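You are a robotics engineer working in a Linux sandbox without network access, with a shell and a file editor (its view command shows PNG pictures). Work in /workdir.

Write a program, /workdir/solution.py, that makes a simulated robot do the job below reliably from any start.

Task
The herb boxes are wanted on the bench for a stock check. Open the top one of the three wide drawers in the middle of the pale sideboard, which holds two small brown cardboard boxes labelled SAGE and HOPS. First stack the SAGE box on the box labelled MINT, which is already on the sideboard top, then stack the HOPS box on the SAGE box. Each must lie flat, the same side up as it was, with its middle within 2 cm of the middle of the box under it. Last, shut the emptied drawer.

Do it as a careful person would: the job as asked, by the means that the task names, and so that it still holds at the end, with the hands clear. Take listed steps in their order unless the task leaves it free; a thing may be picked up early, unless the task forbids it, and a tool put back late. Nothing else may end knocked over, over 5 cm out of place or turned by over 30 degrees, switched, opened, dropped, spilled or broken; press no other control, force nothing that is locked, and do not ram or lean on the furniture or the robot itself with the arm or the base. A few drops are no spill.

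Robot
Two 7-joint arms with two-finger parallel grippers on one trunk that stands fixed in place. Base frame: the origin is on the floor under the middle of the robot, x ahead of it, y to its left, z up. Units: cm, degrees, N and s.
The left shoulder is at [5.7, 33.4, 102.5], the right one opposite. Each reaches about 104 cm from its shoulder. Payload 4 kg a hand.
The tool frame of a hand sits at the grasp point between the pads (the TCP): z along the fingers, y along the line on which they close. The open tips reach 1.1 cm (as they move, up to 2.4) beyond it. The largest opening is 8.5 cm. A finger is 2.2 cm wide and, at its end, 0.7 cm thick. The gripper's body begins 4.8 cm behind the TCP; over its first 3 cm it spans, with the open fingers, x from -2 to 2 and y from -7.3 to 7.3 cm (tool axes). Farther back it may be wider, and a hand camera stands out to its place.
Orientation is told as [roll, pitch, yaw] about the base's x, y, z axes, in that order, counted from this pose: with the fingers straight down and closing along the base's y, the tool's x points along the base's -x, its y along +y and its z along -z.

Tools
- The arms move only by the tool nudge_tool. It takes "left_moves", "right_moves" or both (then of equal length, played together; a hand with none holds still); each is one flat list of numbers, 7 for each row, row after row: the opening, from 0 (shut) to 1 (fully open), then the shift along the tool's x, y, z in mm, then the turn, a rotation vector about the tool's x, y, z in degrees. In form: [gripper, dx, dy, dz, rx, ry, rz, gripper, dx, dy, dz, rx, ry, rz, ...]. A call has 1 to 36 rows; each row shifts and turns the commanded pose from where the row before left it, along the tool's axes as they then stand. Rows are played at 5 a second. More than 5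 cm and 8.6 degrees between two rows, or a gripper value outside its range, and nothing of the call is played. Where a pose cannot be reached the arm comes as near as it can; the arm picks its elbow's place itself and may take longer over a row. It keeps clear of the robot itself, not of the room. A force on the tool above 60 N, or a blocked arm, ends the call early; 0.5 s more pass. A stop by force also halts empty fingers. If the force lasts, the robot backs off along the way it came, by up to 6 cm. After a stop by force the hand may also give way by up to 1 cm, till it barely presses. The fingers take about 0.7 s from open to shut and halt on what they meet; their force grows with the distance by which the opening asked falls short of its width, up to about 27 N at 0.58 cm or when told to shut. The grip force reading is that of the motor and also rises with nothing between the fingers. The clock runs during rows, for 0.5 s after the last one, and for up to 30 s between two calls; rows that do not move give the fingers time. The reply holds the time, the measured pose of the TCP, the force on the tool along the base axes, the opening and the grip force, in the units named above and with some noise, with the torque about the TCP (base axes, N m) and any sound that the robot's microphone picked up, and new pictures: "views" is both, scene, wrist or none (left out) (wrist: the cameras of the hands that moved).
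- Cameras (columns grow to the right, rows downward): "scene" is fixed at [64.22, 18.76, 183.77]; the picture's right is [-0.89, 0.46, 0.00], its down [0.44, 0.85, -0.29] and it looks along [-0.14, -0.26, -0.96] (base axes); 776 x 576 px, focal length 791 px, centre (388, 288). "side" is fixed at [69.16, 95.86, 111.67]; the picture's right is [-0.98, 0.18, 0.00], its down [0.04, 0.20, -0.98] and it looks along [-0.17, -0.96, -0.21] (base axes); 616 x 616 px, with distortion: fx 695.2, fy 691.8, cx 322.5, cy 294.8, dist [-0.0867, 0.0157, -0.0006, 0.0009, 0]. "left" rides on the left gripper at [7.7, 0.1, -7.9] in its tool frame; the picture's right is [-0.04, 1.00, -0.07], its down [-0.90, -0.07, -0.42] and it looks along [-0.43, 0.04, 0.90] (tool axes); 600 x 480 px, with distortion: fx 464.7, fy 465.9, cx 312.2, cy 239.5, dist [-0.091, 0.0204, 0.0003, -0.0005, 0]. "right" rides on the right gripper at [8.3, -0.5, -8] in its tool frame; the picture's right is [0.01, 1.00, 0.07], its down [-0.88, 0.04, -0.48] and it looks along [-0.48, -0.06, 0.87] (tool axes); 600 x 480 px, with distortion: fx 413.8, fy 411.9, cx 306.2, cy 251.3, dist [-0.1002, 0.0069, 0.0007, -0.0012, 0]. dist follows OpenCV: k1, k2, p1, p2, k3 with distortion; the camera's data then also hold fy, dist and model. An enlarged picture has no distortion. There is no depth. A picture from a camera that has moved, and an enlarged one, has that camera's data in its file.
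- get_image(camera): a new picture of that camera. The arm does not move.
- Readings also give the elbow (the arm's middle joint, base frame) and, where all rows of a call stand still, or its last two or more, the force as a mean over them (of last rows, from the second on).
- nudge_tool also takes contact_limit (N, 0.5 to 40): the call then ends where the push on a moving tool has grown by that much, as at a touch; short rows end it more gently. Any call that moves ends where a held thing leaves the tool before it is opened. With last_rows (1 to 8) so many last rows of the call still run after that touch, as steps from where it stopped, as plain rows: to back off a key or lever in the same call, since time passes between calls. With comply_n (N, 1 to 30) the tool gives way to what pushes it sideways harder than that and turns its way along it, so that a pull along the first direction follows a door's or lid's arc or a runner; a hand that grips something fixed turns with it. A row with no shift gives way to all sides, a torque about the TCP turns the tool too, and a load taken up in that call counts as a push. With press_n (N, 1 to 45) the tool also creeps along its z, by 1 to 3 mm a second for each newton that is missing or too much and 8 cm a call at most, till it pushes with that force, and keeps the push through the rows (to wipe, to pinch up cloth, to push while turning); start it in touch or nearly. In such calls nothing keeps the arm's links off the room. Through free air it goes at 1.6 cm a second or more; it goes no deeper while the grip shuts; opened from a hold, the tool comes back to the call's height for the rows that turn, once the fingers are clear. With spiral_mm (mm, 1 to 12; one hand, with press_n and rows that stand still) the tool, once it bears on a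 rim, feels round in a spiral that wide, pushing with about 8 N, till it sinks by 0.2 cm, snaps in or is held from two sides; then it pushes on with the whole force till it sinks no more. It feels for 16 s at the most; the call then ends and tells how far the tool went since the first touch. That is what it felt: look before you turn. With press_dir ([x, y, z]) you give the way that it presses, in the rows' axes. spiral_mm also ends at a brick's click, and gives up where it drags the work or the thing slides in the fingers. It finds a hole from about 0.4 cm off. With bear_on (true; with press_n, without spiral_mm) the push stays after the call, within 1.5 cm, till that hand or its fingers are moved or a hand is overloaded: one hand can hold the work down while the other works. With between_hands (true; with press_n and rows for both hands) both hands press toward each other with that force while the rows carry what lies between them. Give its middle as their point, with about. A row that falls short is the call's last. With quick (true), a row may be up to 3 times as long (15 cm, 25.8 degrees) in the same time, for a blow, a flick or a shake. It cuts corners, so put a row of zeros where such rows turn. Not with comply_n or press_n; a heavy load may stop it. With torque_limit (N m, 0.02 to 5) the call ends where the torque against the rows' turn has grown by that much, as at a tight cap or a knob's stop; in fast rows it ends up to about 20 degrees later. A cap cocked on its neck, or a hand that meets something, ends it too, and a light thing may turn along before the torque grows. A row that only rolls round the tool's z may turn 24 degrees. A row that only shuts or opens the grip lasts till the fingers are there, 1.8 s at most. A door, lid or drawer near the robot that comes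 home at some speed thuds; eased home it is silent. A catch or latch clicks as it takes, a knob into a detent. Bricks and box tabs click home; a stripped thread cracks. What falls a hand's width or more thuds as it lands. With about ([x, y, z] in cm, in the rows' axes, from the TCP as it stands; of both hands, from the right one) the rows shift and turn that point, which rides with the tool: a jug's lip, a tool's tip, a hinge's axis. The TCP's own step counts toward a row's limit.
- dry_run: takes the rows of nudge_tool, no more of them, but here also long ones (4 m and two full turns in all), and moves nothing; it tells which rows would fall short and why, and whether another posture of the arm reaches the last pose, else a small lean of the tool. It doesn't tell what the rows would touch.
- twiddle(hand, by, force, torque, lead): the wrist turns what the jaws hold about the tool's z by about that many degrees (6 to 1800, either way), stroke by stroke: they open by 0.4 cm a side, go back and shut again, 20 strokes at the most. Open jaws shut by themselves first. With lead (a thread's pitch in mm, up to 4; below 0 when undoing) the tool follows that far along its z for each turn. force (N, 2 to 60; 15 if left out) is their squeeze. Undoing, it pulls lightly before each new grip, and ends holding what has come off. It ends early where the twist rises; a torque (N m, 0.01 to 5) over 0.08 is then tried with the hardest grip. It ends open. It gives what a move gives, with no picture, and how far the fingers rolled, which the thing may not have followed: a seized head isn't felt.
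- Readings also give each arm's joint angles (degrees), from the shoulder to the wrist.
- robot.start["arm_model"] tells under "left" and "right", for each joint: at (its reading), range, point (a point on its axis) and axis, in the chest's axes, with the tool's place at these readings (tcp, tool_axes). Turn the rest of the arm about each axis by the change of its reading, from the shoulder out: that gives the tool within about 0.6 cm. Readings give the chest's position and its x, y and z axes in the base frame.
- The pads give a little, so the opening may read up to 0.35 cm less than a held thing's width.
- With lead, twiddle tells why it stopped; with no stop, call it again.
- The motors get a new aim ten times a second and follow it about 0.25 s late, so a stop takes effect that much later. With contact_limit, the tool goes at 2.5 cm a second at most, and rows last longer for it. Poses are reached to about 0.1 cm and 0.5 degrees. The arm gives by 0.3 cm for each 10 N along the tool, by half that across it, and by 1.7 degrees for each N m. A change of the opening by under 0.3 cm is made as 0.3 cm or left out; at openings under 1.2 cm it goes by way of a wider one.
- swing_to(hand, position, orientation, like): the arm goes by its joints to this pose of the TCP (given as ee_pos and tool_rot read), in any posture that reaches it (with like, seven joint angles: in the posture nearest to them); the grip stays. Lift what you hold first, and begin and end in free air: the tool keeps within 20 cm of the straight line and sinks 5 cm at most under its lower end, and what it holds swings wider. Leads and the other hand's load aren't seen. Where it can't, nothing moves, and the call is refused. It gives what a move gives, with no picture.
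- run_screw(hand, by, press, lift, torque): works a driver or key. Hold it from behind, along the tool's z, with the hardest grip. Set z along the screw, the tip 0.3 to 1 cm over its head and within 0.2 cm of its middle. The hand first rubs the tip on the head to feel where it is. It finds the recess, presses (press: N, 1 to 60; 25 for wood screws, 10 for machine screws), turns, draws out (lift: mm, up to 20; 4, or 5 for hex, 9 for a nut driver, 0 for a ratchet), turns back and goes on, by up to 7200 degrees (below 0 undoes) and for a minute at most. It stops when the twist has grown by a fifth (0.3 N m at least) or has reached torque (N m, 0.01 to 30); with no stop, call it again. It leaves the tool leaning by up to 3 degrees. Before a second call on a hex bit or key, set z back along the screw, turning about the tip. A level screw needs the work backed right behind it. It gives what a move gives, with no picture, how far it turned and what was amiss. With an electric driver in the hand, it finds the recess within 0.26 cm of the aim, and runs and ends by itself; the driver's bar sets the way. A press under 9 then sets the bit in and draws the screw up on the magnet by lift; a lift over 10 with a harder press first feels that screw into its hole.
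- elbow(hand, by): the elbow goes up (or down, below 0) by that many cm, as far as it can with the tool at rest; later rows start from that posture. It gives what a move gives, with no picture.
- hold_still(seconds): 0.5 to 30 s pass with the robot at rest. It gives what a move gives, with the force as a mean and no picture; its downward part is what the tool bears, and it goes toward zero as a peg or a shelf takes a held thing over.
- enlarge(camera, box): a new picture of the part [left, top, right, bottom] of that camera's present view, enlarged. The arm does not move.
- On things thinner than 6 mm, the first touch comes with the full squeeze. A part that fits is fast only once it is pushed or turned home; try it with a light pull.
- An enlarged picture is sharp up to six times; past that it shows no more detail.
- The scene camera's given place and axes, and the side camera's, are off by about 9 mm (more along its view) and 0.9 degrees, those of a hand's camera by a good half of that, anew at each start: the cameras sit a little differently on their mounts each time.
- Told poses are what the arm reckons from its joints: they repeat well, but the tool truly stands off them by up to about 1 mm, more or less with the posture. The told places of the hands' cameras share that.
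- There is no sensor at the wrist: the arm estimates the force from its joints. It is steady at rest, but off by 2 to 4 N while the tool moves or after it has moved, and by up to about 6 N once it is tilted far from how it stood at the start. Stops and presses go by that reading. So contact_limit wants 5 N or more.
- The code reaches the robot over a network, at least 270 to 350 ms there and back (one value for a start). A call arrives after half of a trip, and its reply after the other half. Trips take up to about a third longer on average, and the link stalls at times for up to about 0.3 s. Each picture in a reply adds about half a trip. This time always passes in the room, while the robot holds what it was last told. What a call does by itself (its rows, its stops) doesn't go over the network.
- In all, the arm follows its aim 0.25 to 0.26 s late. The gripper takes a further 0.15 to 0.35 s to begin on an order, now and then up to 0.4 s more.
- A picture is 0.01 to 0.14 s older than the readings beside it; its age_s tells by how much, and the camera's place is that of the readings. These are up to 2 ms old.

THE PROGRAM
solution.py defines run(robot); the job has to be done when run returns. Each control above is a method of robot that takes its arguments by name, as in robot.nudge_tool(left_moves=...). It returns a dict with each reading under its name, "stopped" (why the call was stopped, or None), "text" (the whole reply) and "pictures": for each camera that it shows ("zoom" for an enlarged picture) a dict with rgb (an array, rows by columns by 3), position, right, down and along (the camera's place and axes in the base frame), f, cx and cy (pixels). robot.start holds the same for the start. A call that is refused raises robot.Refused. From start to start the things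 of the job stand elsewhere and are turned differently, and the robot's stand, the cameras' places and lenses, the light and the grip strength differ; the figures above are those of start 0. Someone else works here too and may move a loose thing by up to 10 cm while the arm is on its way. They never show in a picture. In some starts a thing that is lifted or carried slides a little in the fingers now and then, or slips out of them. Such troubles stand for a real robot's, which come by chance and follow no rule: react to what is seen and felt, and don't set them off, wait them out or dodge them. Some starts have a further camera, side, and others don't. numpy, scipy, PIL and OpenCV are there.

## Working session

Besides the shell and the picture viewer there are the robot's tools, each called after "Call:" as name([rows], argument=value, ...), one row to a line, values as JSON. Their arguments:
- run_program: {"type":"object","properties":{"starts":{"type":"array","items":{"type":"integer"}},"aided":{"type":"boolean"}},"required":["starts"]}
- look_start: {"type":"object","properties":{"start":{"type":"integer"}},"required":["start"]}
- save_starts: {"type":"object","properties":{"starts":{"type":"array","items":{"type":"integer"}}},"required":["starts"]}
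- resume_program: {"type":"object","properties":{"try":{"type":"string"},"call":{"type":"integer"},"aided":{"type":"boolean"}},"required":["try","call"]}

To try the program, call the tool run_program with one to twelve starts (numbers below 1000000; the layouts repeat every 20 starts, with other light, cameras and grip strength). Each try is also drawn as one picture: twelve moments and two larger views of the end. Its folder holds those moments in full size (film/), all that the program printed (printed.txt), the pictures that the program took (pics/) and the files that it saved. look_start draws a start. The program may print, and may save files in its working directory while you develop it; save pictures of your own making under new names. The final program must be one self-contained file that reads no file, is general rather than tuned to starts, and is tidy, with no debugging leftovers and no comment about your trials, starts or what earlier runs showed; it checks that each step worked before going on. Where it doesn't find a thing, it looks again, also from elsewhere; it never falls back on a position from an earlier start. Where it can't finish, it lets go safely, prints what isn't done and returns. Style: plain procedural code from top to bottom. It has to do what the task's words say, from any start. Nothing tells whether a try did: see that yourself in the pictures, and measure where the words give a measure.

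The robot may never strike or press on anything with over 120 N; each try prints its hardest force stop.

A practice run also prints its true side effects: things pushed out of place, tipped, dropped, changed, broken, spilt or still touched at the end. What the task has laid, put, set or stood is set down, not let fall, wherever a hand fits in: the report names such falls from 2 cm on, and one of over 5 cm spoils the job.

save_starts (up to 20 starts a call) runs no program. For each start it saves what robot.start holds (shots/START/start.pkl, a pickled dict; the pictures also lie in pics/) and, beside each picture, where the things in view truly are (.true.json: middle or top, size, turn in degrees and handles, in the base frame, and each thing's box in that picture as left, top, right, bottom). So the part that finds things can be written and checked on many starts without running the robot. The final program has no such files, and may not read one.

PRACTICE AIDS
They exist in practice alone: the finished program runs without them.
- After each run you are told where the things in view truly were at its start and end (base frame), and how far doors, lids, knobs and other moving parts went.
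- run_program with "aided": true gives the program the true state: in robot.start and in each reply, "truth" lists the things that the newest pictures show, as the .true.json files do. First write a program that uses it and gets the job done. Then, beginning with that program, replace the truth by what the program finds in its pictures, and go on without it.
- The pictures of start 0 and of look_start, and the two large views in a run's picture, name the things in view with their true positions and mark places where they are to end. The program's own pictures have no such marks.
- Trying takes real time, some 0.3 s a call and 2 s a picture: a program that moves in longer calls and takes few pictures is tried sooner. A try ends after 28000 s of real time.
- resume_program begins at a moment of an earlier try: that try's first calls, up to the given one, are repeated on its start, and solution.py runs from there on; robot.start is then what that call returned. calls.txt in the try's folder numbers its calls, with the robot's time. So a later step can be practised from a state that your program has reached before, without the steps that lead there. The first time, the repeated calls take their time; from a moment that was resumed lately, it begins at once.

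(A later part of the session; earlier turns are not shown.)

View /workdir/pics/m_scene.png

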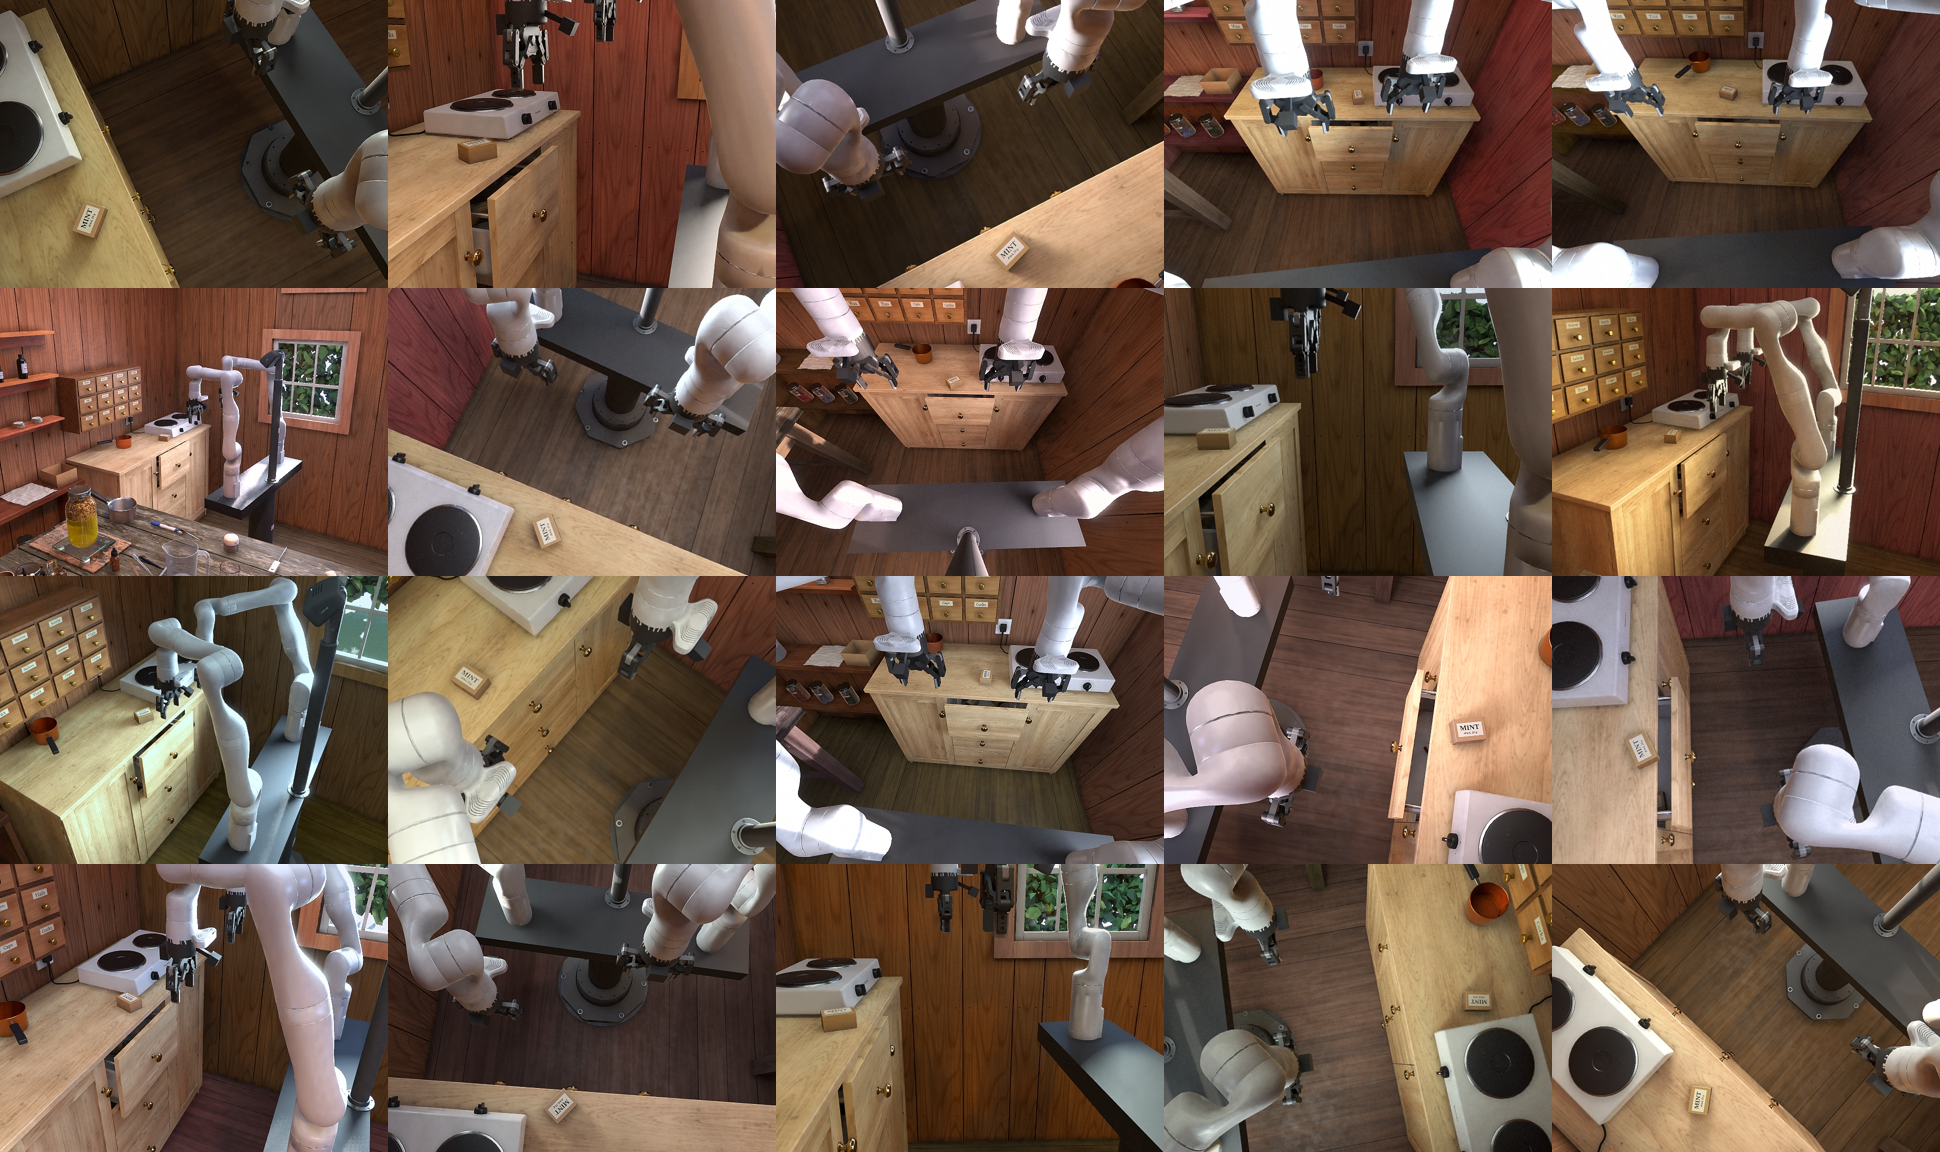

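View /workdir/pics/m_left.png

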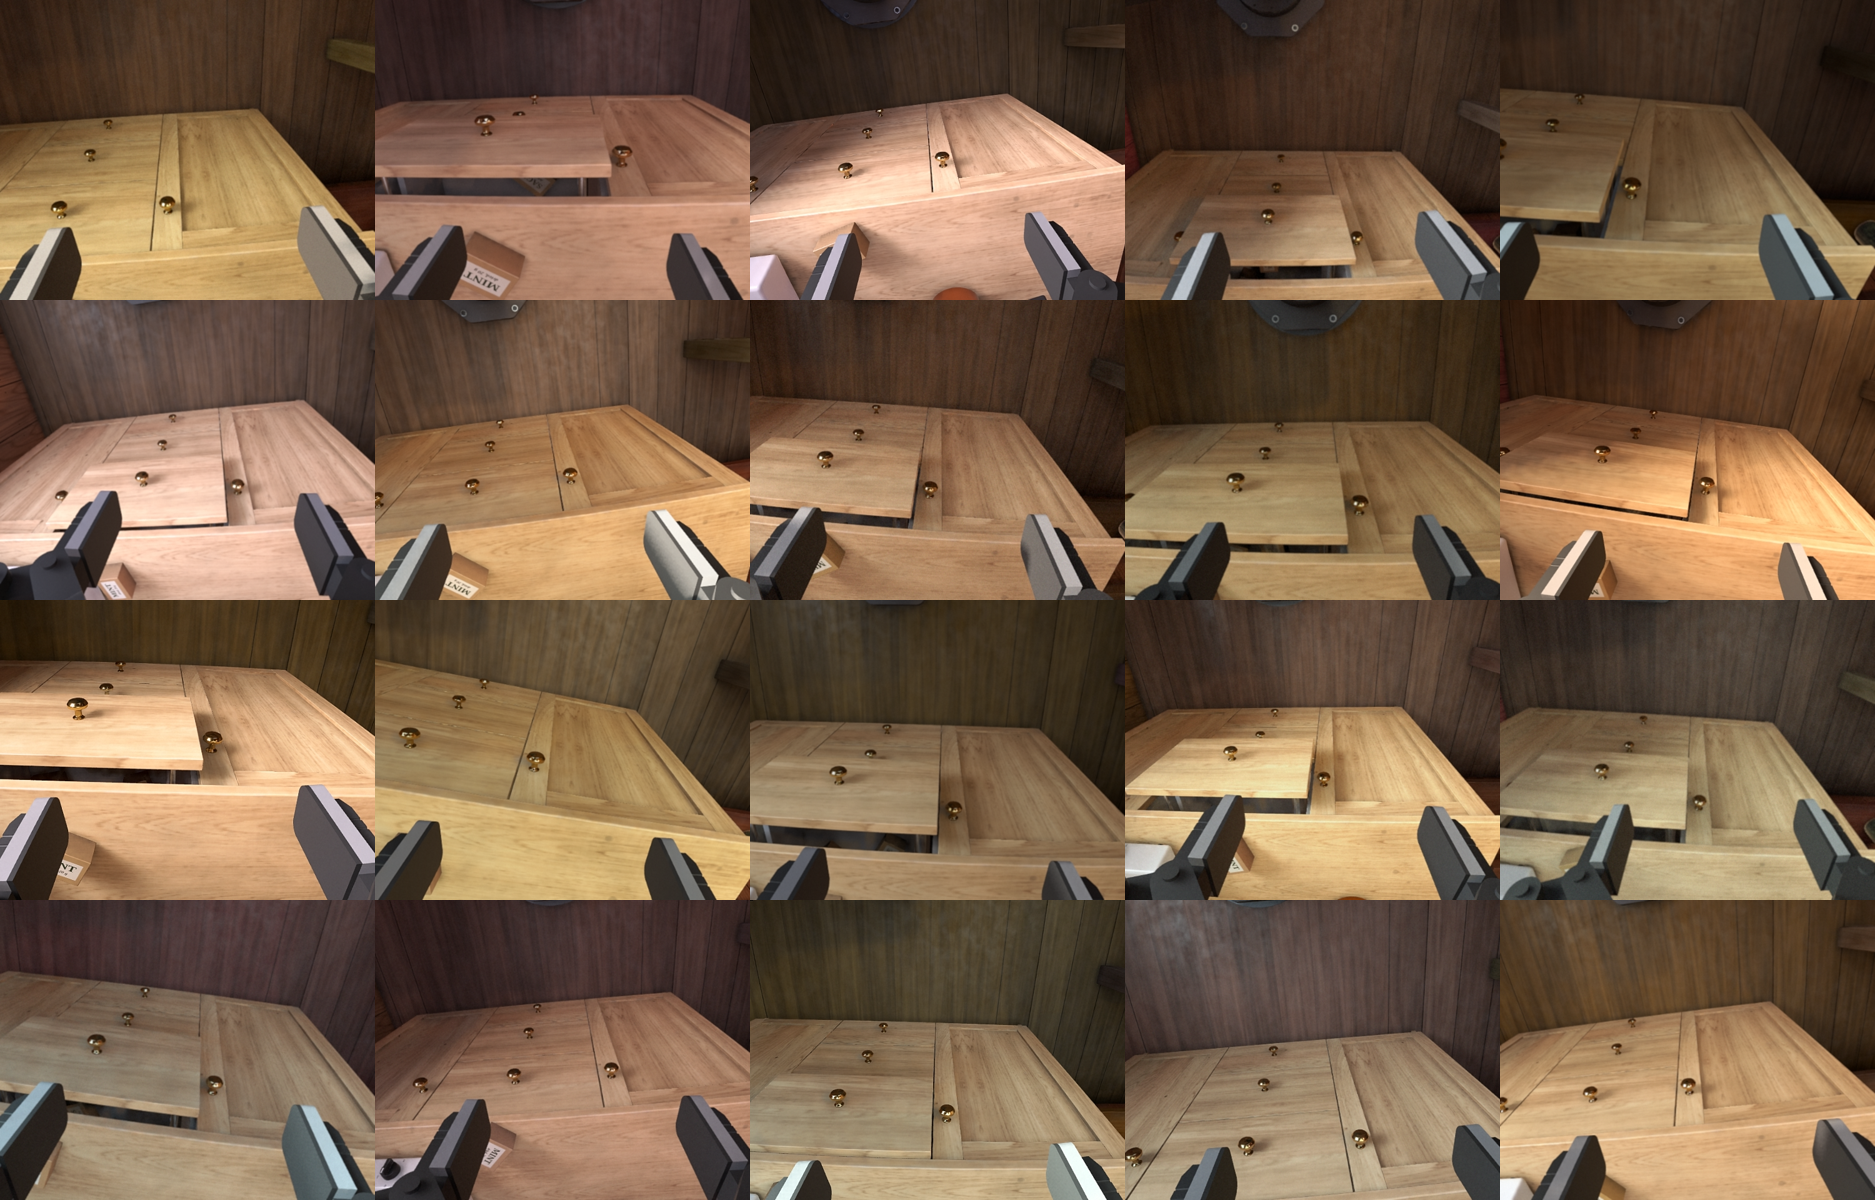

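View /workdir/pics/m_right.png

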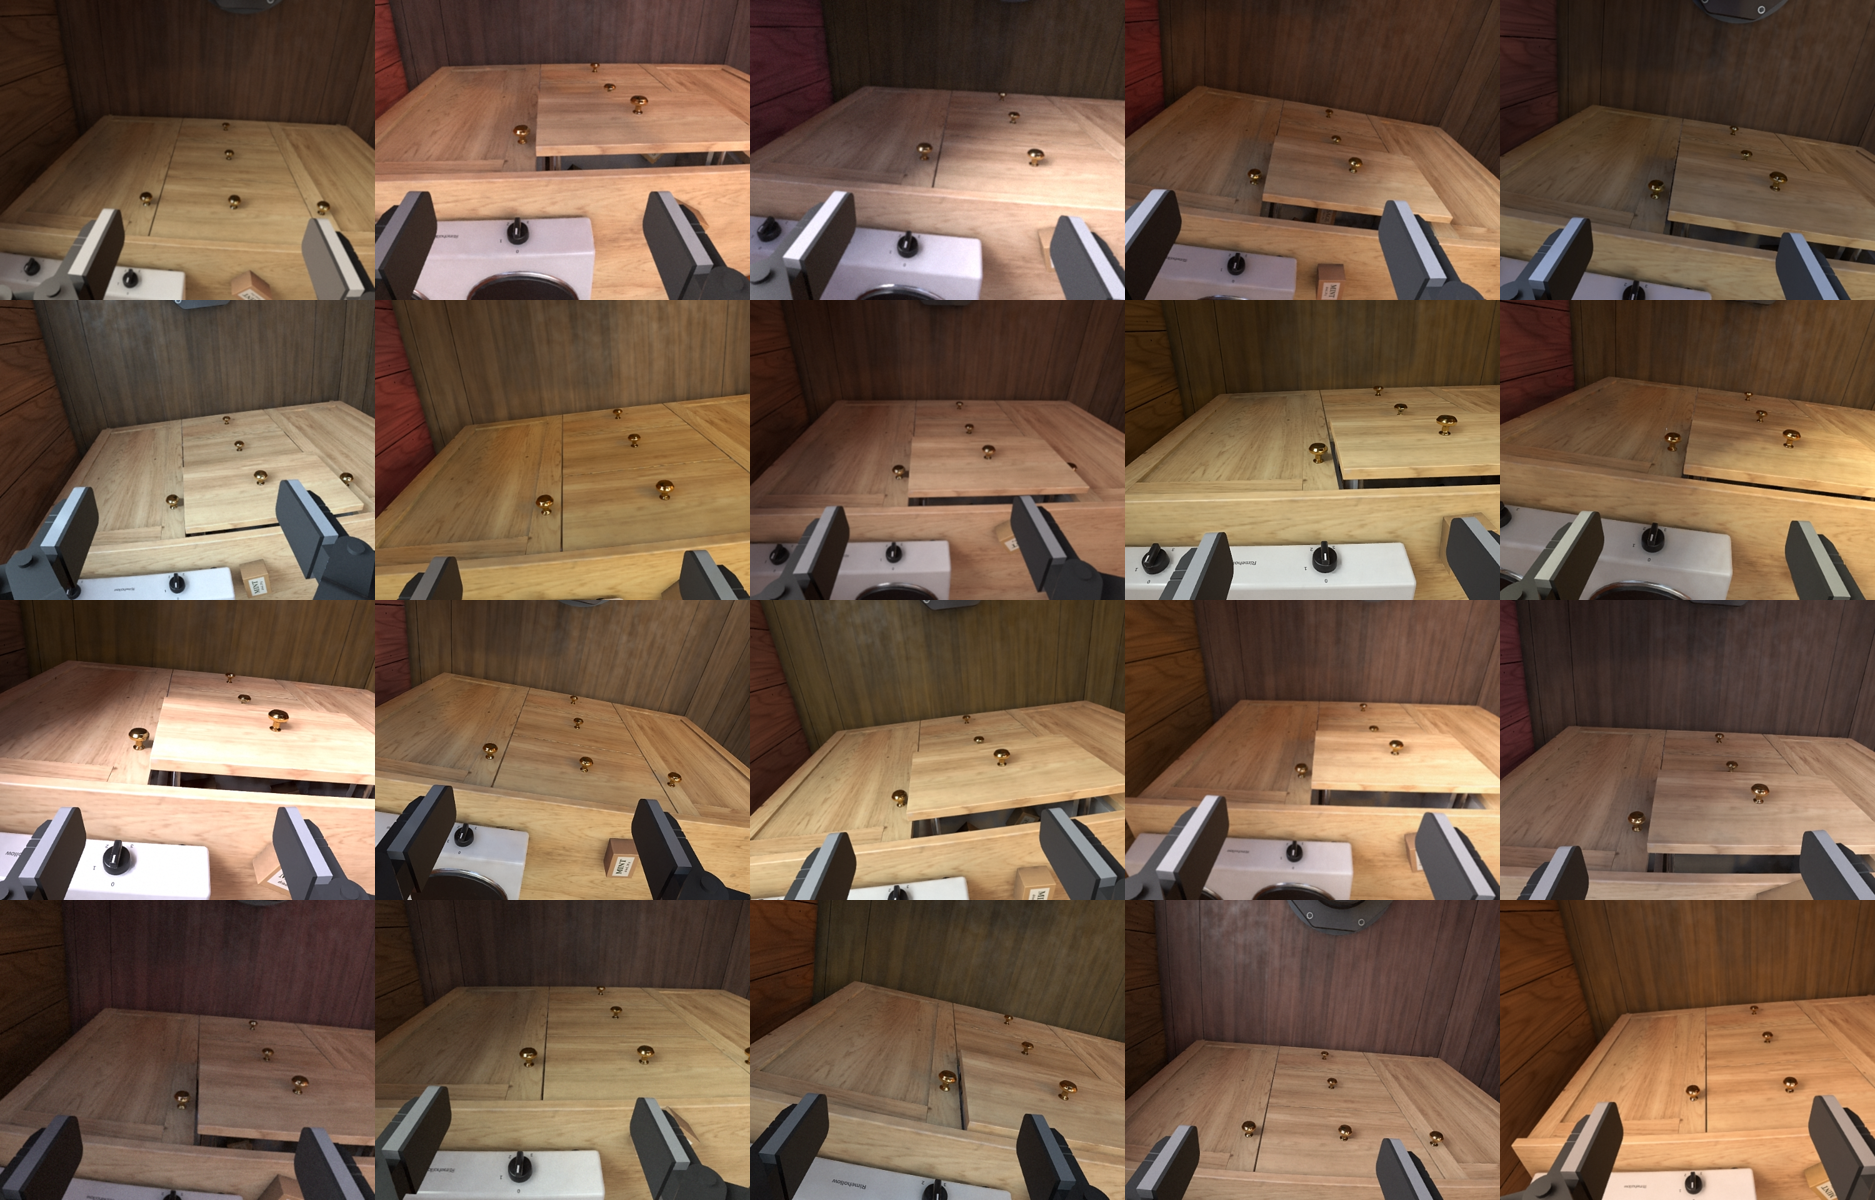

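Call:
save_starts(starts=[20,21,22,23,24,25,26,27,28,29,30,31,32,33,34,35,36,37,38,39])

```text
shots/20: start.pkl, pics/000_scene.true.json, pics/000_right.true.json, pics/000_left.true.json, pics/000_side.true.json
shots/21: start.pkl, pics/000_scene.true.json, pics/000_right.true.json, pics/000_left.true.json
shots/22: start.pkl, pics/000_scene.true.json, pics/000_right.true.json, pics/000_left.true.json, pics/000_side.true.json
shots/23: start.pkl, pics/000_scene.true.json, pics/000_right.true.json, pics/000_left.true.json
shots/24: start.pkl, pics/000_scene.true.json, pics/000_right.true.json, pics/000_left.true.json
shots/25: start.pkl, pics/000_scene.true.json, pics/000_right.true.json, pics/000_left.true.json
shots/26: start.pkl, pics/000_scene.true.json, pics/000_right.true.json, pics/000_left.true.json, pics/000_side.true.json
shots/27: start.pkl, pics/000_scene.true.json, pics/000_right.true.json, pics/000_left.true.json
shots/28: start.pkl, pics/000_scene.true.json, pics/000_right.true.json, pics/000_left.true.json
shots/29: start.pkl, pics/000_scene.true.json, pics/000_right.true.json, pics/000_left.true.json, pics/000_side.true.json
shots/30: start.pkl, pics/000_scene.true.json, pics/000_right.true.json, pics/000_left.true.json
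shots/31: start.pkl, pics/000_scene.true.json, pics/000_right.true.json, pics/000_left.true.json, pics/000_side.true.json
shots/32: start.pkl, pics/000_scene.true.json, pics/000_right.true.json, pics/000_left.true.json
shots/33: start.pkl, pics/000_scene.true.json, pics/000_right.true.json, pics/000_left.true.json
shots/34: start.pkl, pics/000_scene.true.json, pics/000_right.true.json, pics/000_left.true.json, pics/000_side.true.json
shots/35: start.pkl, pics/000_scene.true.json, pics/000_right.true.json, pics/000_left.true.json, pics/000_side.true.json
shots/36: start.pkl, pics/000_scene.true.json, pics/000_right.true.json, pics/000_left.true.json, pics/000_side.true.json
shots/37: start.pkl, pics/000_scene.true.json, pics/000_right.true.json, pics/000_left.true.json
shots/38: start.pkl, pics/000_scene.true.json, pics/000_right.true.json, pics/000_left.true.json, pics/000_side.true.json
shots/39: start.pkl, pics/000_scene.true.json, pics/000_right.true.json, pics/000_left.true.json, pics/000_side.true.json
```

```bash
cd /workdir; cat > lay.py <<'E'
import pickle,json,sys,os,numpy as np
ids=sorted([int(d) for d in os.listdir('shots')],key=lambda i:(i%20,i))
for i in ids:
    s=pickle.load(open(f'shots/{i}/start.pkl','rb'))
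    seen={}
    for c in s['pictures']:
        t=json.load(open(f'shots/{i}/pics/000_{c}.true.json'))
        for o in t['things']:
            o={k:v for k,v in o.items() if k!='box'}
            seen[json.dumps(o)]=o
    d=[o for o in seen.values() if 'drawer' in o['name']][0]
    a=-np.array(d['axis']); h=np.array(d['handles'][0]); n=np.array([-a[1],a[0],0]); yaw=np.degrees(np.arctan2(a[1],a[0]))
    hs=h+a*d['now']
    out=f"{i:3d} shut {hs.round(1)} yaw {yaw:5.1f} now {d['now']:4.1f} "
    for o in sorted([o for o in seen.values() if 'box' in o['name']],key=lambda o:-o['centre'][2]):
        c=np.array(o['centre']); r=c-(hs if c[2]>80 else h)
        out+=f"| {r@a:5.1f} {r@n:5.1f} {r[2]:5.1f} y{o['yaw']-yaw:5.0f} t{o['tilt']} {o['size'] if o['size']!=[7.5,5.5,4.0] else ''}"
    print(out, {o['name'] for o in seen.values()}-{'top sideboard drawer','dried herb box','left hot plate heat dial','right hot plate heat dial','hot plate'} or '')
E
python3 lay.py
```

```text
  0 shut [68.  -5.8 70.6] yaw  -0.6 now  0.0 |  12.0   3.8  17.0 y -134 t0  
 20 shut [68.  -5.8 70.6] yaw  -0.6 now  0.0 |  12.0   3.8  17.0 y -134 t0  
  1 shut [54.8 -6.1 70.2] yaw   2.3 now  5.4 |   9.5   3.7  17.0 y -122 t0 |  13.7   6.3  -7.5 y -131 t0 |  24.2 -10.2  -7.5 y   54 t0  
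 21 shut [54.8 -6.1 70.2] yaw   2.3 now  5.4 |   9.5   3.7  17.0 y -122 t0 |  13.7   6.3  -7.5 y -131 t0 |  24.2 -10.2  -7.5 y   54 t0  
  2 shut [57.6 -0.6 70.8] yaw   1.7 now  0.0 |   7.7   2.2  17.0 y  107 t0  
 22 shut [57.6 -0.6 70.8] yaw   1.7 now  0.0 |   7.7   2.2  17.0 y  107 t0  
  3 shut [71.9 -3.5 71.4] yaw  -6.3 now  6.6 |  13.9  -3.0  17.0 y    7 t0 |  22.2  -1.5  -7.5 y    3 t0 |  31.6  -7.9  -7.5 y -115 t0  
 23 shut [71.9 -3.5 71.4] yaw  -6.3 now  6.6 |  13.9  -3.0  17.0 y    7 t0 |  22.2  -1.5  -7.5 y    3 t0 |  31.6  -7.9  -7.5 y -115 t0  
  4 shut [62.2  0.9 70.8] yaw  -5.8 now  5.3 |  14.0   5.2  17.0 y -111 t0 |  26.7   8.2  -7.5 y   10 t0 |  29.4  -1.6  -7.5 y   17 t0  
 24 shut [62.2  0.9 70.8] yaw  -5.8 now  5.3 |  14.0   5.2  17.0 y -111 t0 |  26.7   8.2  -7.5 y   10 t0 |  29.4  -1.6  -7.5 y   17 t0  
  5 shut [67.2  9.8 71.8] yaw   5.7 now  3.6 |  12.6  -5.5  17.0 y -171 t0 |  27.4 -12.0  -7.5 y   -8 t0  
 25 shut [67.2  9.8 71.8] yaw   5.7 now  3.6 |  12.6  -5.5  17.0 y -171 t0 |  27.4 -12.0  -7.5 y   -8 t0  
  6 shut [63.   4.  71.2] yaw   5.1 now  0.0 |  10.4  -0.6  17.0 y -136 t0  
 26 shut [63.   3.9 71.2] yaw   5.1 now  0.0 |  10.4  -0.5  17.0 y -136 t0  
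  7 shut [61.6  3.3 71.7] yaw  -2.9 now  5.1 |   5.9   3.6  17.0 y  -55 t0 |  29.9  -2.3  -7.5 y  112 t0  
 27 shut [61.6  3.3 71.7] yaw  -2.9 now  5.1 |   5.9   3.6  17.0 y  -55 t0  
  8 shut [ 55.1 -12.2  70.7] yaw  -2.3 now  4.3 |   8.4  -2.6  17.0 y -175 t0 |  22.3   4.3  -7.4 y -171 t0 |  23.5  -5.4  -7.4 y  -20 t0  
 28 shut [ 55.1 -12.2  70.7] yaw  -2.3 now  4.3 |   8.4  -2.6  17.0 y -175 t0 |  23.5  -5.4  -7.4 y  -20 t0  {'droppers drawer', 'copper pan', 'vials drawer', 'corks drawer', 'caps drawer'}
  9 shut [55.2 -0.9 71.9] yaw  -5.8 now  3.4 |  13.8   4.2  17.0 y  -75 t0 |  16.4   6.5  -7.4 y  143 t0 |  22.8  -7.6  -7.4 y -118 t0  
 29 shut [55.2 -0.8 71.9] yaw  -5.8 now  3.4 |  13.8   4.2  17.0 y  -75 t0 |  16.5   6.4  -7.4 y  144 t0 |  22.8  -7.6  -7.4 y -118 t0  
 10 shut [56.6  1.9 71.3] yaw  -4.6 now  5.0 |  11.2   0.2  17.0 y   63 t0 |  22.7   9.5  -7.5 y -160 t0 |  22.2 -10.5  -7.5 y  -77 t0  
 30 shut [56.6  1.8 71.3] yaw  -4.6 now  5.0 |  11.1   0.3  17.0 y   63 t0 |  22.7   9.6  -7.5 y -160 t0 |  22.2 -10.4  -7.5 y  -77 t0  
 11 shut [59.   1.3 70.8] yaw  -5.1 now  0.0 |  11.8   8.5  17.0 y -175 t0  
 31 shut [59.   1.3 70.8] yaw  -5.1 now  0.0 |  11.8   8.5  17.0 y -175 t0  
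 12 shut [64.7  0.1 71.8] yaw   0.6 now  6.4 |  13.2   0.9  17.0 y   -5 t0 |  25.0   7.9  -7.4 y  151 t0 |  28.9  -8.2  -7.4 y  134 t0  
 32 shut [64.7  0.1 71.8] yaw   0.6 now  6.4 |  13.2   0.9  17.0 y   -5 t0 |  25.0   7.9  -7.4 y  151 t0 |  28.9  -8.2  -7.4 y  134 t0  
 13 shut [66.1  1.  71. ] yaw   3.4 now  6.8 |   9.4   3.5  17.0 y   16 t0 |  14.4   2.2  -7.5 y  -46 t0  
 33 shut [66.1  1.  71. ] yaw   3.4 now  6.8 |   9.4   3.5  17.0 y   16 t0 |  14.4   2.2  -7.5 y  -46 t0  
 14 shut [67.4 -4.5 71.7] yaw  -6.3 now  6.3 |   4.2   1.5  17.0 y  -66 t0 |  13.1  11.9  -7.4 y -171 t0  
 34 shut [67.4 -4.4 71.7] yaw  -6.3 now  6.3 |   4.2   1.4  17.0 y  -66 t0 |  13.1  11.8  -7.4 y -171 t0 |  34.3  -4.2  -7.4 y  121 t0  
 15 shut [65.2 -1.7 70.1] yaw  -2.9 now  5.1 |   8.2  -4.5  17.0 y  -18 t0 |  24.4  -7.0  -7.5 y -156 t0  
 35 shut [65.2 -1.7 70.1] yaw  -2.9 now  5.1 |   8.2  -4.5  17.0 y  -18 t0 |  24.4  -7.0  -7.5 y -156 t0  
 16 shut [61.3 -5.9 70. ] yaw   4.0 now  0.0 |   5.5  -2.0  17.0 y  -41 t0  
 36 shut [61.3 -5.9 70. ] yaw   4.0 now  0.0 |   5.5  -2.0  17.0 y  -41 t0  
 17 shut [ 68.  -11.7  71.3] yaw  -6.9 now  2.6 |   8.7  -4.0  17.0 y -156 t0 |  13.2  -8.0  -7.4 y    3 t0  
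 37 shut [ 68.  -11.7  71.3] yaw  -6.9 now  2.6 |   8.7  -4.0  17.0 y -156 t0  
 18 shut [72.6 -0.1 70.6] yaw  -0.0 now  0.0 |  22.5  -4.4  17.0 y  168 t0  
 38 shut [72.6 -0.1 70.6] yaw  -0.0 now  0.0 |  22.5  -4.4  17.0 y  168 t0  
 19 shut [65.8 -7.8 71.2] yaw   1.7 now  0.0 |  12.8   4.0  17.0 y -145 t0  
 39 shut [65.8 -7.8 71.2] yaw   1.7 now  0.0 |  12.7   4.0  17.0 y -145 t0  
```

```bash
cd /workdir; python3 -c "
from PIL import Image
import os
ids=[i for i in range(40) if os.path.exists(f'shots/{i}/pics/000_side.png')][:12]
print(ids)
w,h=480,480
M=Image.new('RGB',(w*4,h*3))
for k,i in enumerate(ids):
    M.paste(Image.open(f'shots/{i}/pics/000_side.png').resize((w,h)),((k%4)*w,(k//4)*h))
M.save('pics/m_side.png')
"
```

```text
[0, 1, 2, 5, 6, 9, 10, 11, 13, 15, 16, 17]
```

View /workdir/pics/m_side.png

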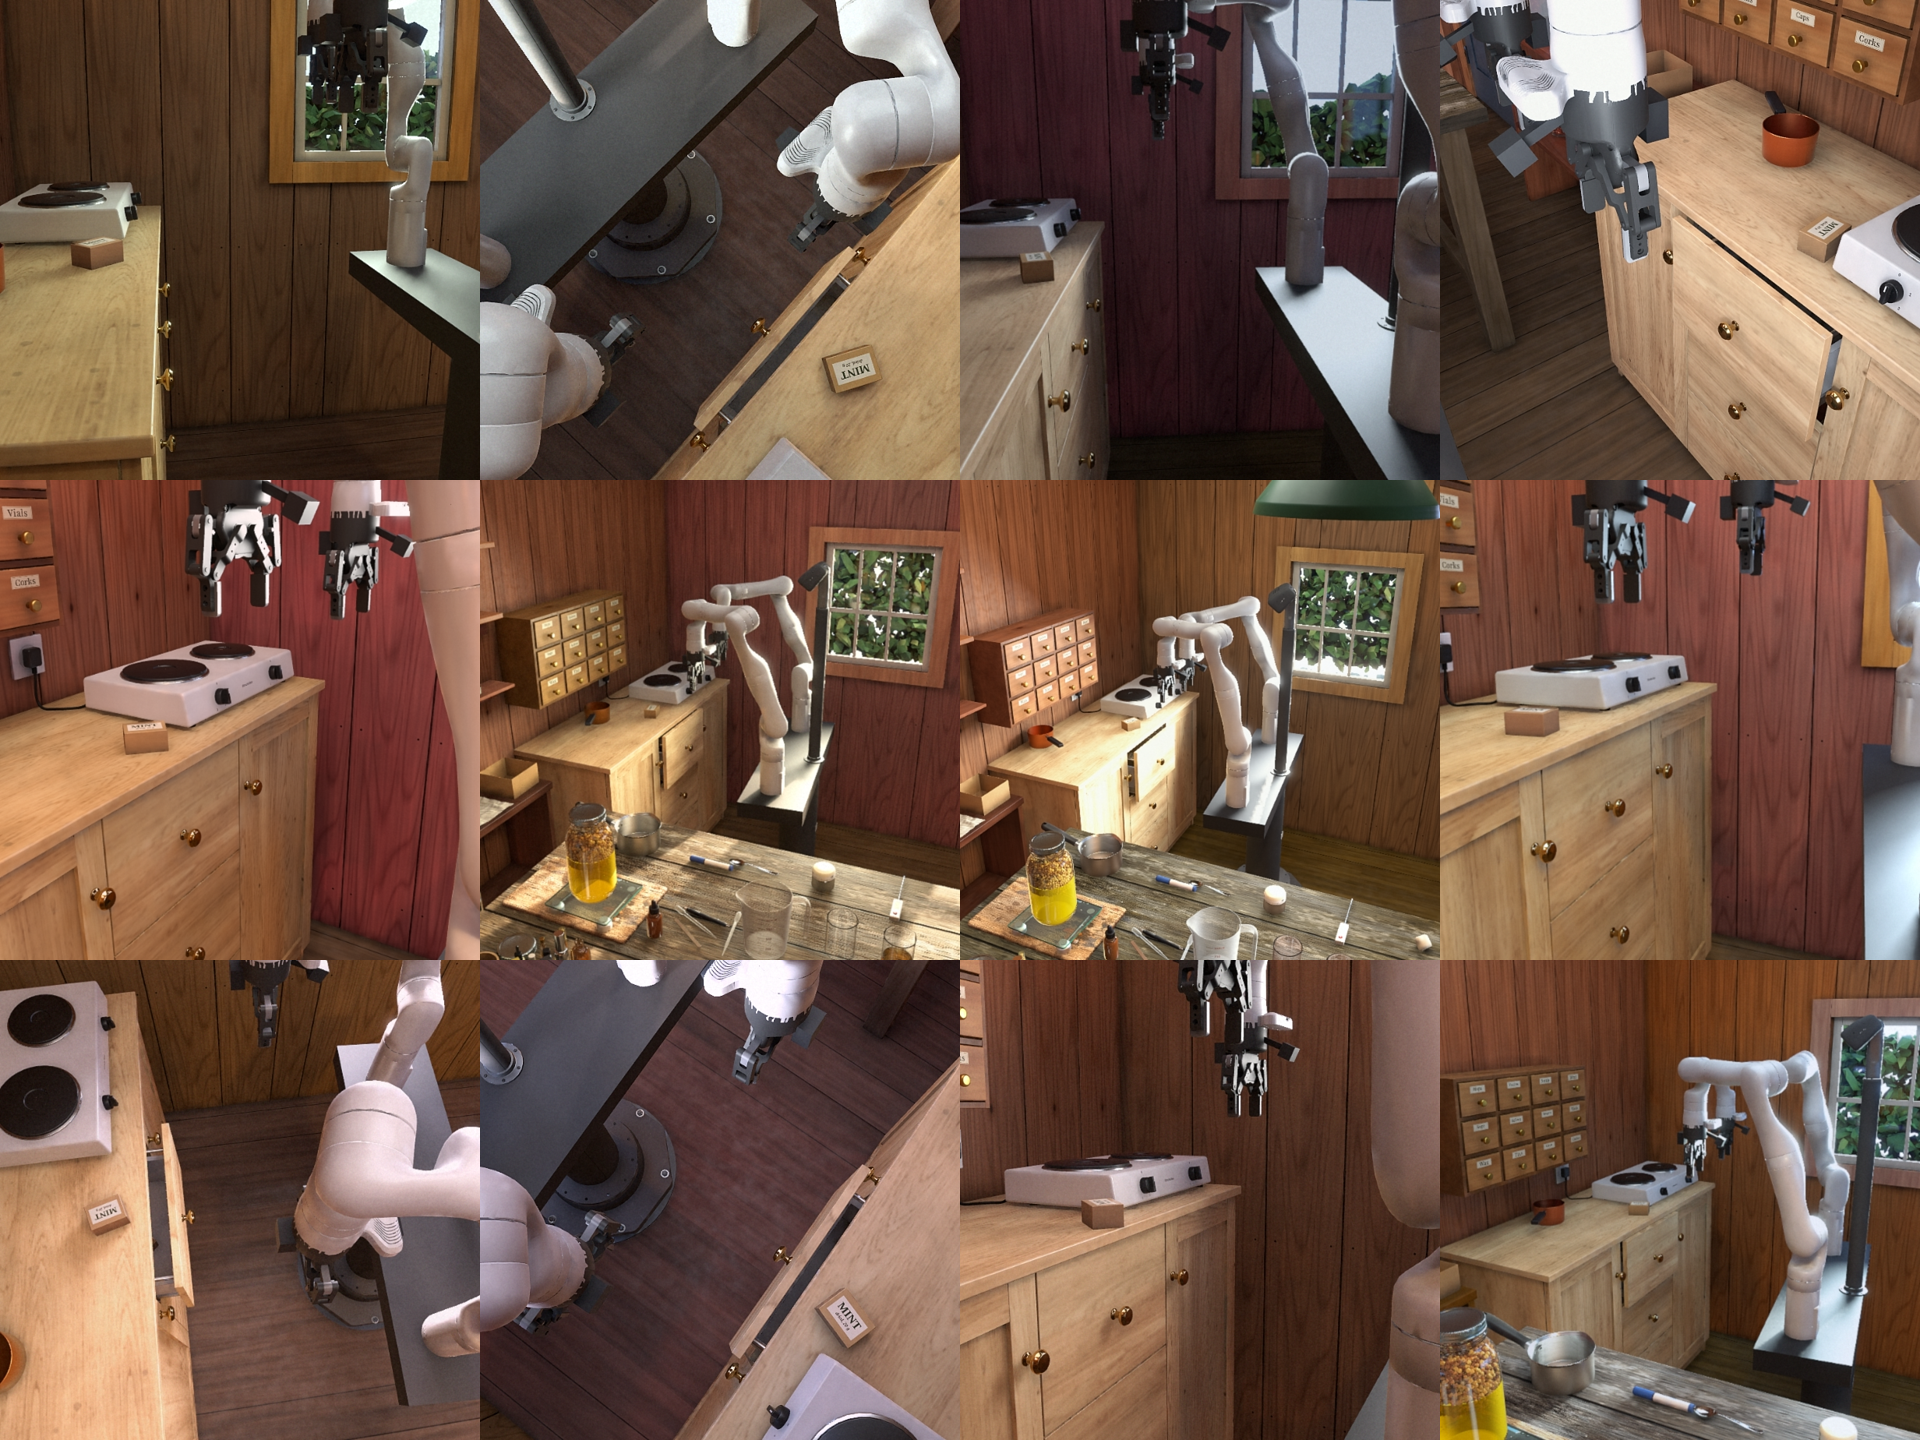

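View /workdir/shots/9/pics/000_scene.png

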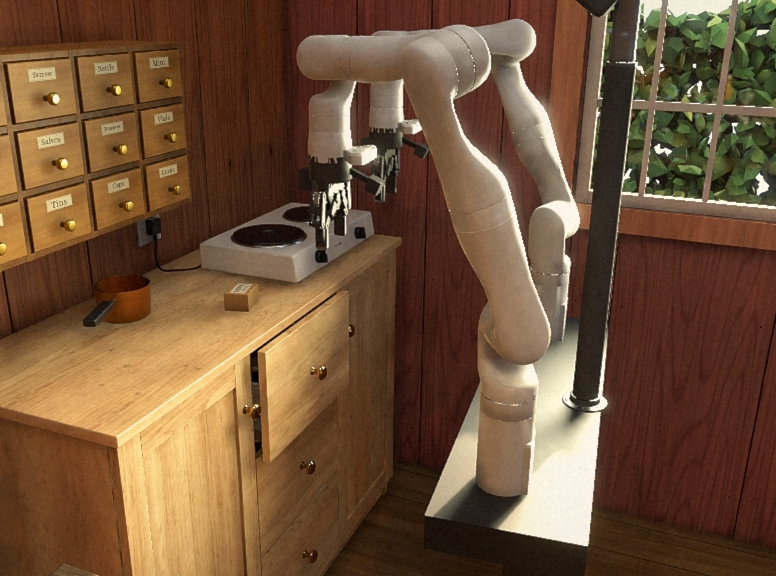

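```bash
cd /workdir; mkdir -p dev; cat > dev/geo.py <<'E'
import numpy as np, cv2, pickle, json
def camR(p): return np.array([p['right'],p['down'],p['along']],float).T
def K(p): return np.array([[p['f'],0,p['cx']],[0,p.get('fy',p['f']),p['cy']],[0,0,1.]])
def D(p): return np.array(p.get('dist',[0]*5),float)
def proj(p,X):
    X=np.atleast_2d(X).astype(float); c=(X-np.array(p['position']))@camR(p)
    return cv2.projectPoints(c,np.zeros(3),np.zeros(3),K(p),D(p))[0][:,0]
def ray(p,uv):
    n=cv2.undistortPoints(np.atleast_2d(uv).astype(float)[:,None],K(p),D(p))[:,0]
    d=np.c_[n,np.ones(len(n))]@camR(p).T
    return d/np.linalg.norm(d,axis=1)[:,None]
def onplane(p,uv,n,d):
    r=ray(p,uv); o=np.array(p['position']); n=np.array(n,float)
    return o+r*((d-o@n)/(r@n))[:,None]
def start(i): return pickle.load(open(f'/workdir/shots/{i}/start.pkl','rb'))
def truth(i):
    seen={}
    for c in start(i)['pictures']:
        for o in json.load(open(f'/workdir/shots/{i}/pics/000_{c}.true.json'))['things']:
            o.pop('box',None); seen[json.dumps(o)]=o
    return list(seen.values())
def tri(obs):
    A=np.zeros((3,3));b=np.zeros(3)
    for p,uv in obs:
        d=ray(p,uv)[0];M=np.eye(3)-np.outer(d,d);A+=M;b+=M@np.array(p['position'])
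    return np.linalg.solve(A,b)
def load(path):
    p=json.load(open(path.replace('.png','.json'))); p['rgb']=cv2.imread(path)[:,:,::-1].copy()
    for k in('position','right','down','along','dist'):
        if k in p:p[k]=np.array(p[k],float)
    return p
E
python3 -c "
import sys; sys.path.insert(0,'dev')
from geo import *
np.set_printoptions(precision=1,suppress=True)
s=start(0);p=s['pictures']['scene']
print(onplane(p,[[530,150],[590,250],[775,555],[620,15],[760,245]],[0,0,1],74))
p=start(9)['pictures']['scene']
print(onplane(p,[[425,517],[588,545],[585,405]],[0,0,1],74))
print(onplane(p,[[425,517],[424,546]],[0,1,0],45))
for o in truth(28): print(o)
# knobs in start 0
L=s['pictures']['left'];R=s['pictures']['right']
for a,b in [((94,330),(375,319)),((144,245),(367,245)),((173,197),(361,201)),((267,323),(517,330))]:
    print(tri([(L,a),(R,b)]))
print(onplane(R,[[233,316]],[1,0,0],67.3))
"

```

```text
[[ 19.1 -20.4  74. ]
 [ 19.6  -2.3  74. ]
 [ 20.6  45.2  74. ]
 [ -6.2 -34.5  74. ]
 [ -3.    8.7  74. ]]
[[15.6 48.4 74. ]
 [-9.3 48.2 74. ]
 [-6.6  4.7 74. ]]
[[16.3 45.  71.4]
 [16.4 45.  65.7]]
{'name': 'top sideboard drawer', 'centre': [68.1, -12.7, 67.4], 'handles': [[50.8, -12.0, 70.7]], 'moves': 'slides', 'axis': [-1.0, 0.04, 0.0], 'now': 4.26, 'shut_open': [0.0, 34.8]}
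{'name': 'dried herb box', 'centre': [63.3, -15.1, 87.7], 'size': [7.5, 5.5, 4.0], 'yaw': -177.0, 'tilt': 0, 'foot_top_z': [85.7, 89.7]}
{'name': 'dried herb box', 'centre': [74.0, -18.3, 63.3], 'size': [7.5, 5.5, 4.0], 'yaw': -22.0, 'tilt': 0, 'foot_top_z': [61.3, 65.3]}
{'name': 'left hot plate heat dial', 'centre': [61.8, -35.0, 90.1], 'handles': [[61.9, -35.0, 90.0]], 'moves': 'turns', 'axis': [-0.98, 0.04, 0.18], 'pivot': [62.8, -35.0, 89.9], 'now': 210.0, 'shut_open': [210.0, 0.0]}
{'name': 'right hot plate heat dial', 'centre': [60.8, -58.0, 90.1], 'handles': [[60.9, -58.0, 90.0]], 'moves': 'turns', 'axis': [-0.98, 0.04, 0.18], 'pivot': [61.8, -58.0, 89.9], 'now': 210.0, 'shut_open': [210.0, 0.0]}
{'name': 'caps drawer', 'centre': [91.5, 7.4, 110.7], 'handles': [[83.8, 7.7, 110.5]], 'moves': 'slides', 'axis': [-1.0, 0.04, 0.0], 'now': 0.0, 'shut_open': [0.0, 12.5]}
{'name': 'hot plate', 'centre': [75.4, -47.1, 90.0], 'size': [46.0, 27.1, 8.5], 'yaw': -93.0, 'tilt': 0, 'foot_top_z': [85.7, 94.2]}
{'name': 'copper pan', 'centre': [87.3, 13.9, 89.2], 'size': [24.8, 11.3, 7.0], 'yaw': 74.0, 'tilt': 0, 'foot_top_z': [85.7, 92.7]}
{'name': 'droppers drawer', 'centre': [91.5, 7.4, 121.9], 'handles': [[83.8, 7.7, 121.7]], 'moves': 'slides', 'axis': [-1.0, 0.04, 0.0], 'now': 0.0, 'shut_open': [0.0, 12.5]}
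{'name': 'corks drawer', 'centre': [90.8, -8.3, 110.7], 'handles': [[83.1, -7.9, 110.5]], 'moves': 'slides', 'axis': [-1.0, 0.04, 0.0], 'now': 0.0, 'shut_open': [0.0, 12.5]}
{'name': 'vials drawer', 'centre': [90.8, -8.3, 121.9], 'handles': [[83.1, -7.9, 121.7]], 'moves': 'slides', 'axis': [-1.0, 0.04, 0.0], 'now': 0.0, 'shut_open': [0.0, 12.5]}
[68.  -5.7 70.8]
[68.  -5.6 45.6]
[68.3 -5.7 19.8]
[68.5 16.9 71.4]
[[ 67.3 -27.9  72.7]]
```

```bash
cd /workdir; cat > dev/base0.py <<'E'
import numpy as np, cv2, pickle
from scipy.spatial.transform import Rotation as Rot
np.set_printoptions(precision=2,suppress=True,linewidth=200)
R0=np.diag([-1.,1,-1])
S={}
def ori(yaw=0,tilt=0,roll=0):
    return Rot.from_euler('xyz',[roll,-tilt,yaw],degrees=True).as_matrix()@R0
def pose(h):
    r=S['r']; return np.array(r[h+'_ee_pos'],float), Rot.from_euler('xyz',r[h+'_tool_rot'],degrees=True).as_matrix()@R0
def rows(p0,Ra,p1,Rb,g,step=4.0,turn=8.0):
    rv=Rot.from_matrix(Ra.T@Rb).as_rotvec(degrees=True)
    n=max(1,int(np.ceil(max(np.linalg.norm(p1-p0)/step,np.linalg.norm(rv)/turn))))
    out=[];R=Ra
    for i in range(n):
        out.append([g,*(R.T@(p1-p0)/n*10),*(rv/n)]); R=R@Rot.from_rotvec(rv/n,degrees=True).as_matrix()
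    return out
def show(h,tag=''):
    r=S['r']; print(tag,h,'t',r['clock'],'p',r[h+'_ee_pos'],'rot',r[h+'_tool_rot'],'F',r[h+'_force'],'w',r[h+'_grip_width'],r[h+'_grasp_force'],'q',r[h+'_joint angles'],'STOP',r['stopped'],{k:v for k,v in r.items() if not k.startswith(('left_','right_','chest')) and k not in('text','pictures','truth','clock','stopped','arm_model')})
def move(h,p,R,g=1,step=4.0,still=0,**kw):
    p0,Ra=pose(h); rs=rows(p0,Ra,np.array(p,float),R,g,step)+[[g,0,0,0,0,0,0]]*still
    while rs:
        k=dict(kw)
        if len(rs)>36:k.pop('views',None)
        S['r']=S['robot'].nudge_tool(**{h+'_moves':[float(x) for r in rs[:36] for x in r]},**k); rs=rs[36:]
        show(h,f'move {np.array(p)}')
        if S['r']['stopped']:break
    return S['r']
E
cat dev/base0.py - > solution.py <<'E'
def run(robot):
    S['robot']=robot;S['r']=robot.start
    print(robot.start['truth'])
    T=robot.start['truth']
    T=T['things'] if isinstance(T,dict) else T
    d=[o for o in T if o['name']=='top sideboard drawer'][0]
    h=np.array(d['handles'][0]); a=-np.array(d['axis']);a/=np.linalg.norm(a); yaw=np.degrees(np.arctan2(a[1],a[0]))
    # right camera looks sideways at the left hand
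    move('left',[45,15,100],ori(0,0))
    move('right',[45,-22,112],ori(90,65),views='wrist')
    print(S['r']['text'])
    move('left',[45,15,100],ori(90,0)); robot.get_image(camera='right')
    move('left',[45,15,100],ori(90,0),g=0.65,still=4); robot.get_image(camera='right')
    move('left',[45,15,100],ori(90,0),g=0.0,still=4); robot.get_image(camera='right')
    move('right',h+[-8,-28,6],ori(90,50))
    R=ori(yaw,40)
    move('left',h-R[:,2]*15,R,views='wrist')
    move('left',h-R[:,2]*6,R,g=0.7,views='wrist')
    robot.get_image(camera='right')
    move('left',h-R[:,2]*0.5,R,g=0.7,views='both',contact_limit=10)
    robot.get_image(camera='right')
    move('left',h-R[:,2]*0.5,R,g=0,still=5,views='wrist')
    robot.get_image(camera='right')
    move('right',h+[-18,-28,36],ori(70,10))
    for k in range(1,7):
        r=move('left',h-R[:,2]*0.5-a*5.5*k,R,g=0,step=1)
        if r['stopped']:break
    robot.get_image(camera='right');robot.get_image(camera='side');robot.get_image(camera='scene')
    p,_=pose('left')
    move('left',p,R,g=0.7,still=4)
    move('left',p-R[:,2]*6,R,g=0.7)
    move('left',p+[-2,0,28],ori(yaw,10),views='wrist')
    move('left',p+[15,0,22],ori(yaw,-10),views='both')
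    print(S['r']['truth'])
E
```

```text
(no output)
```

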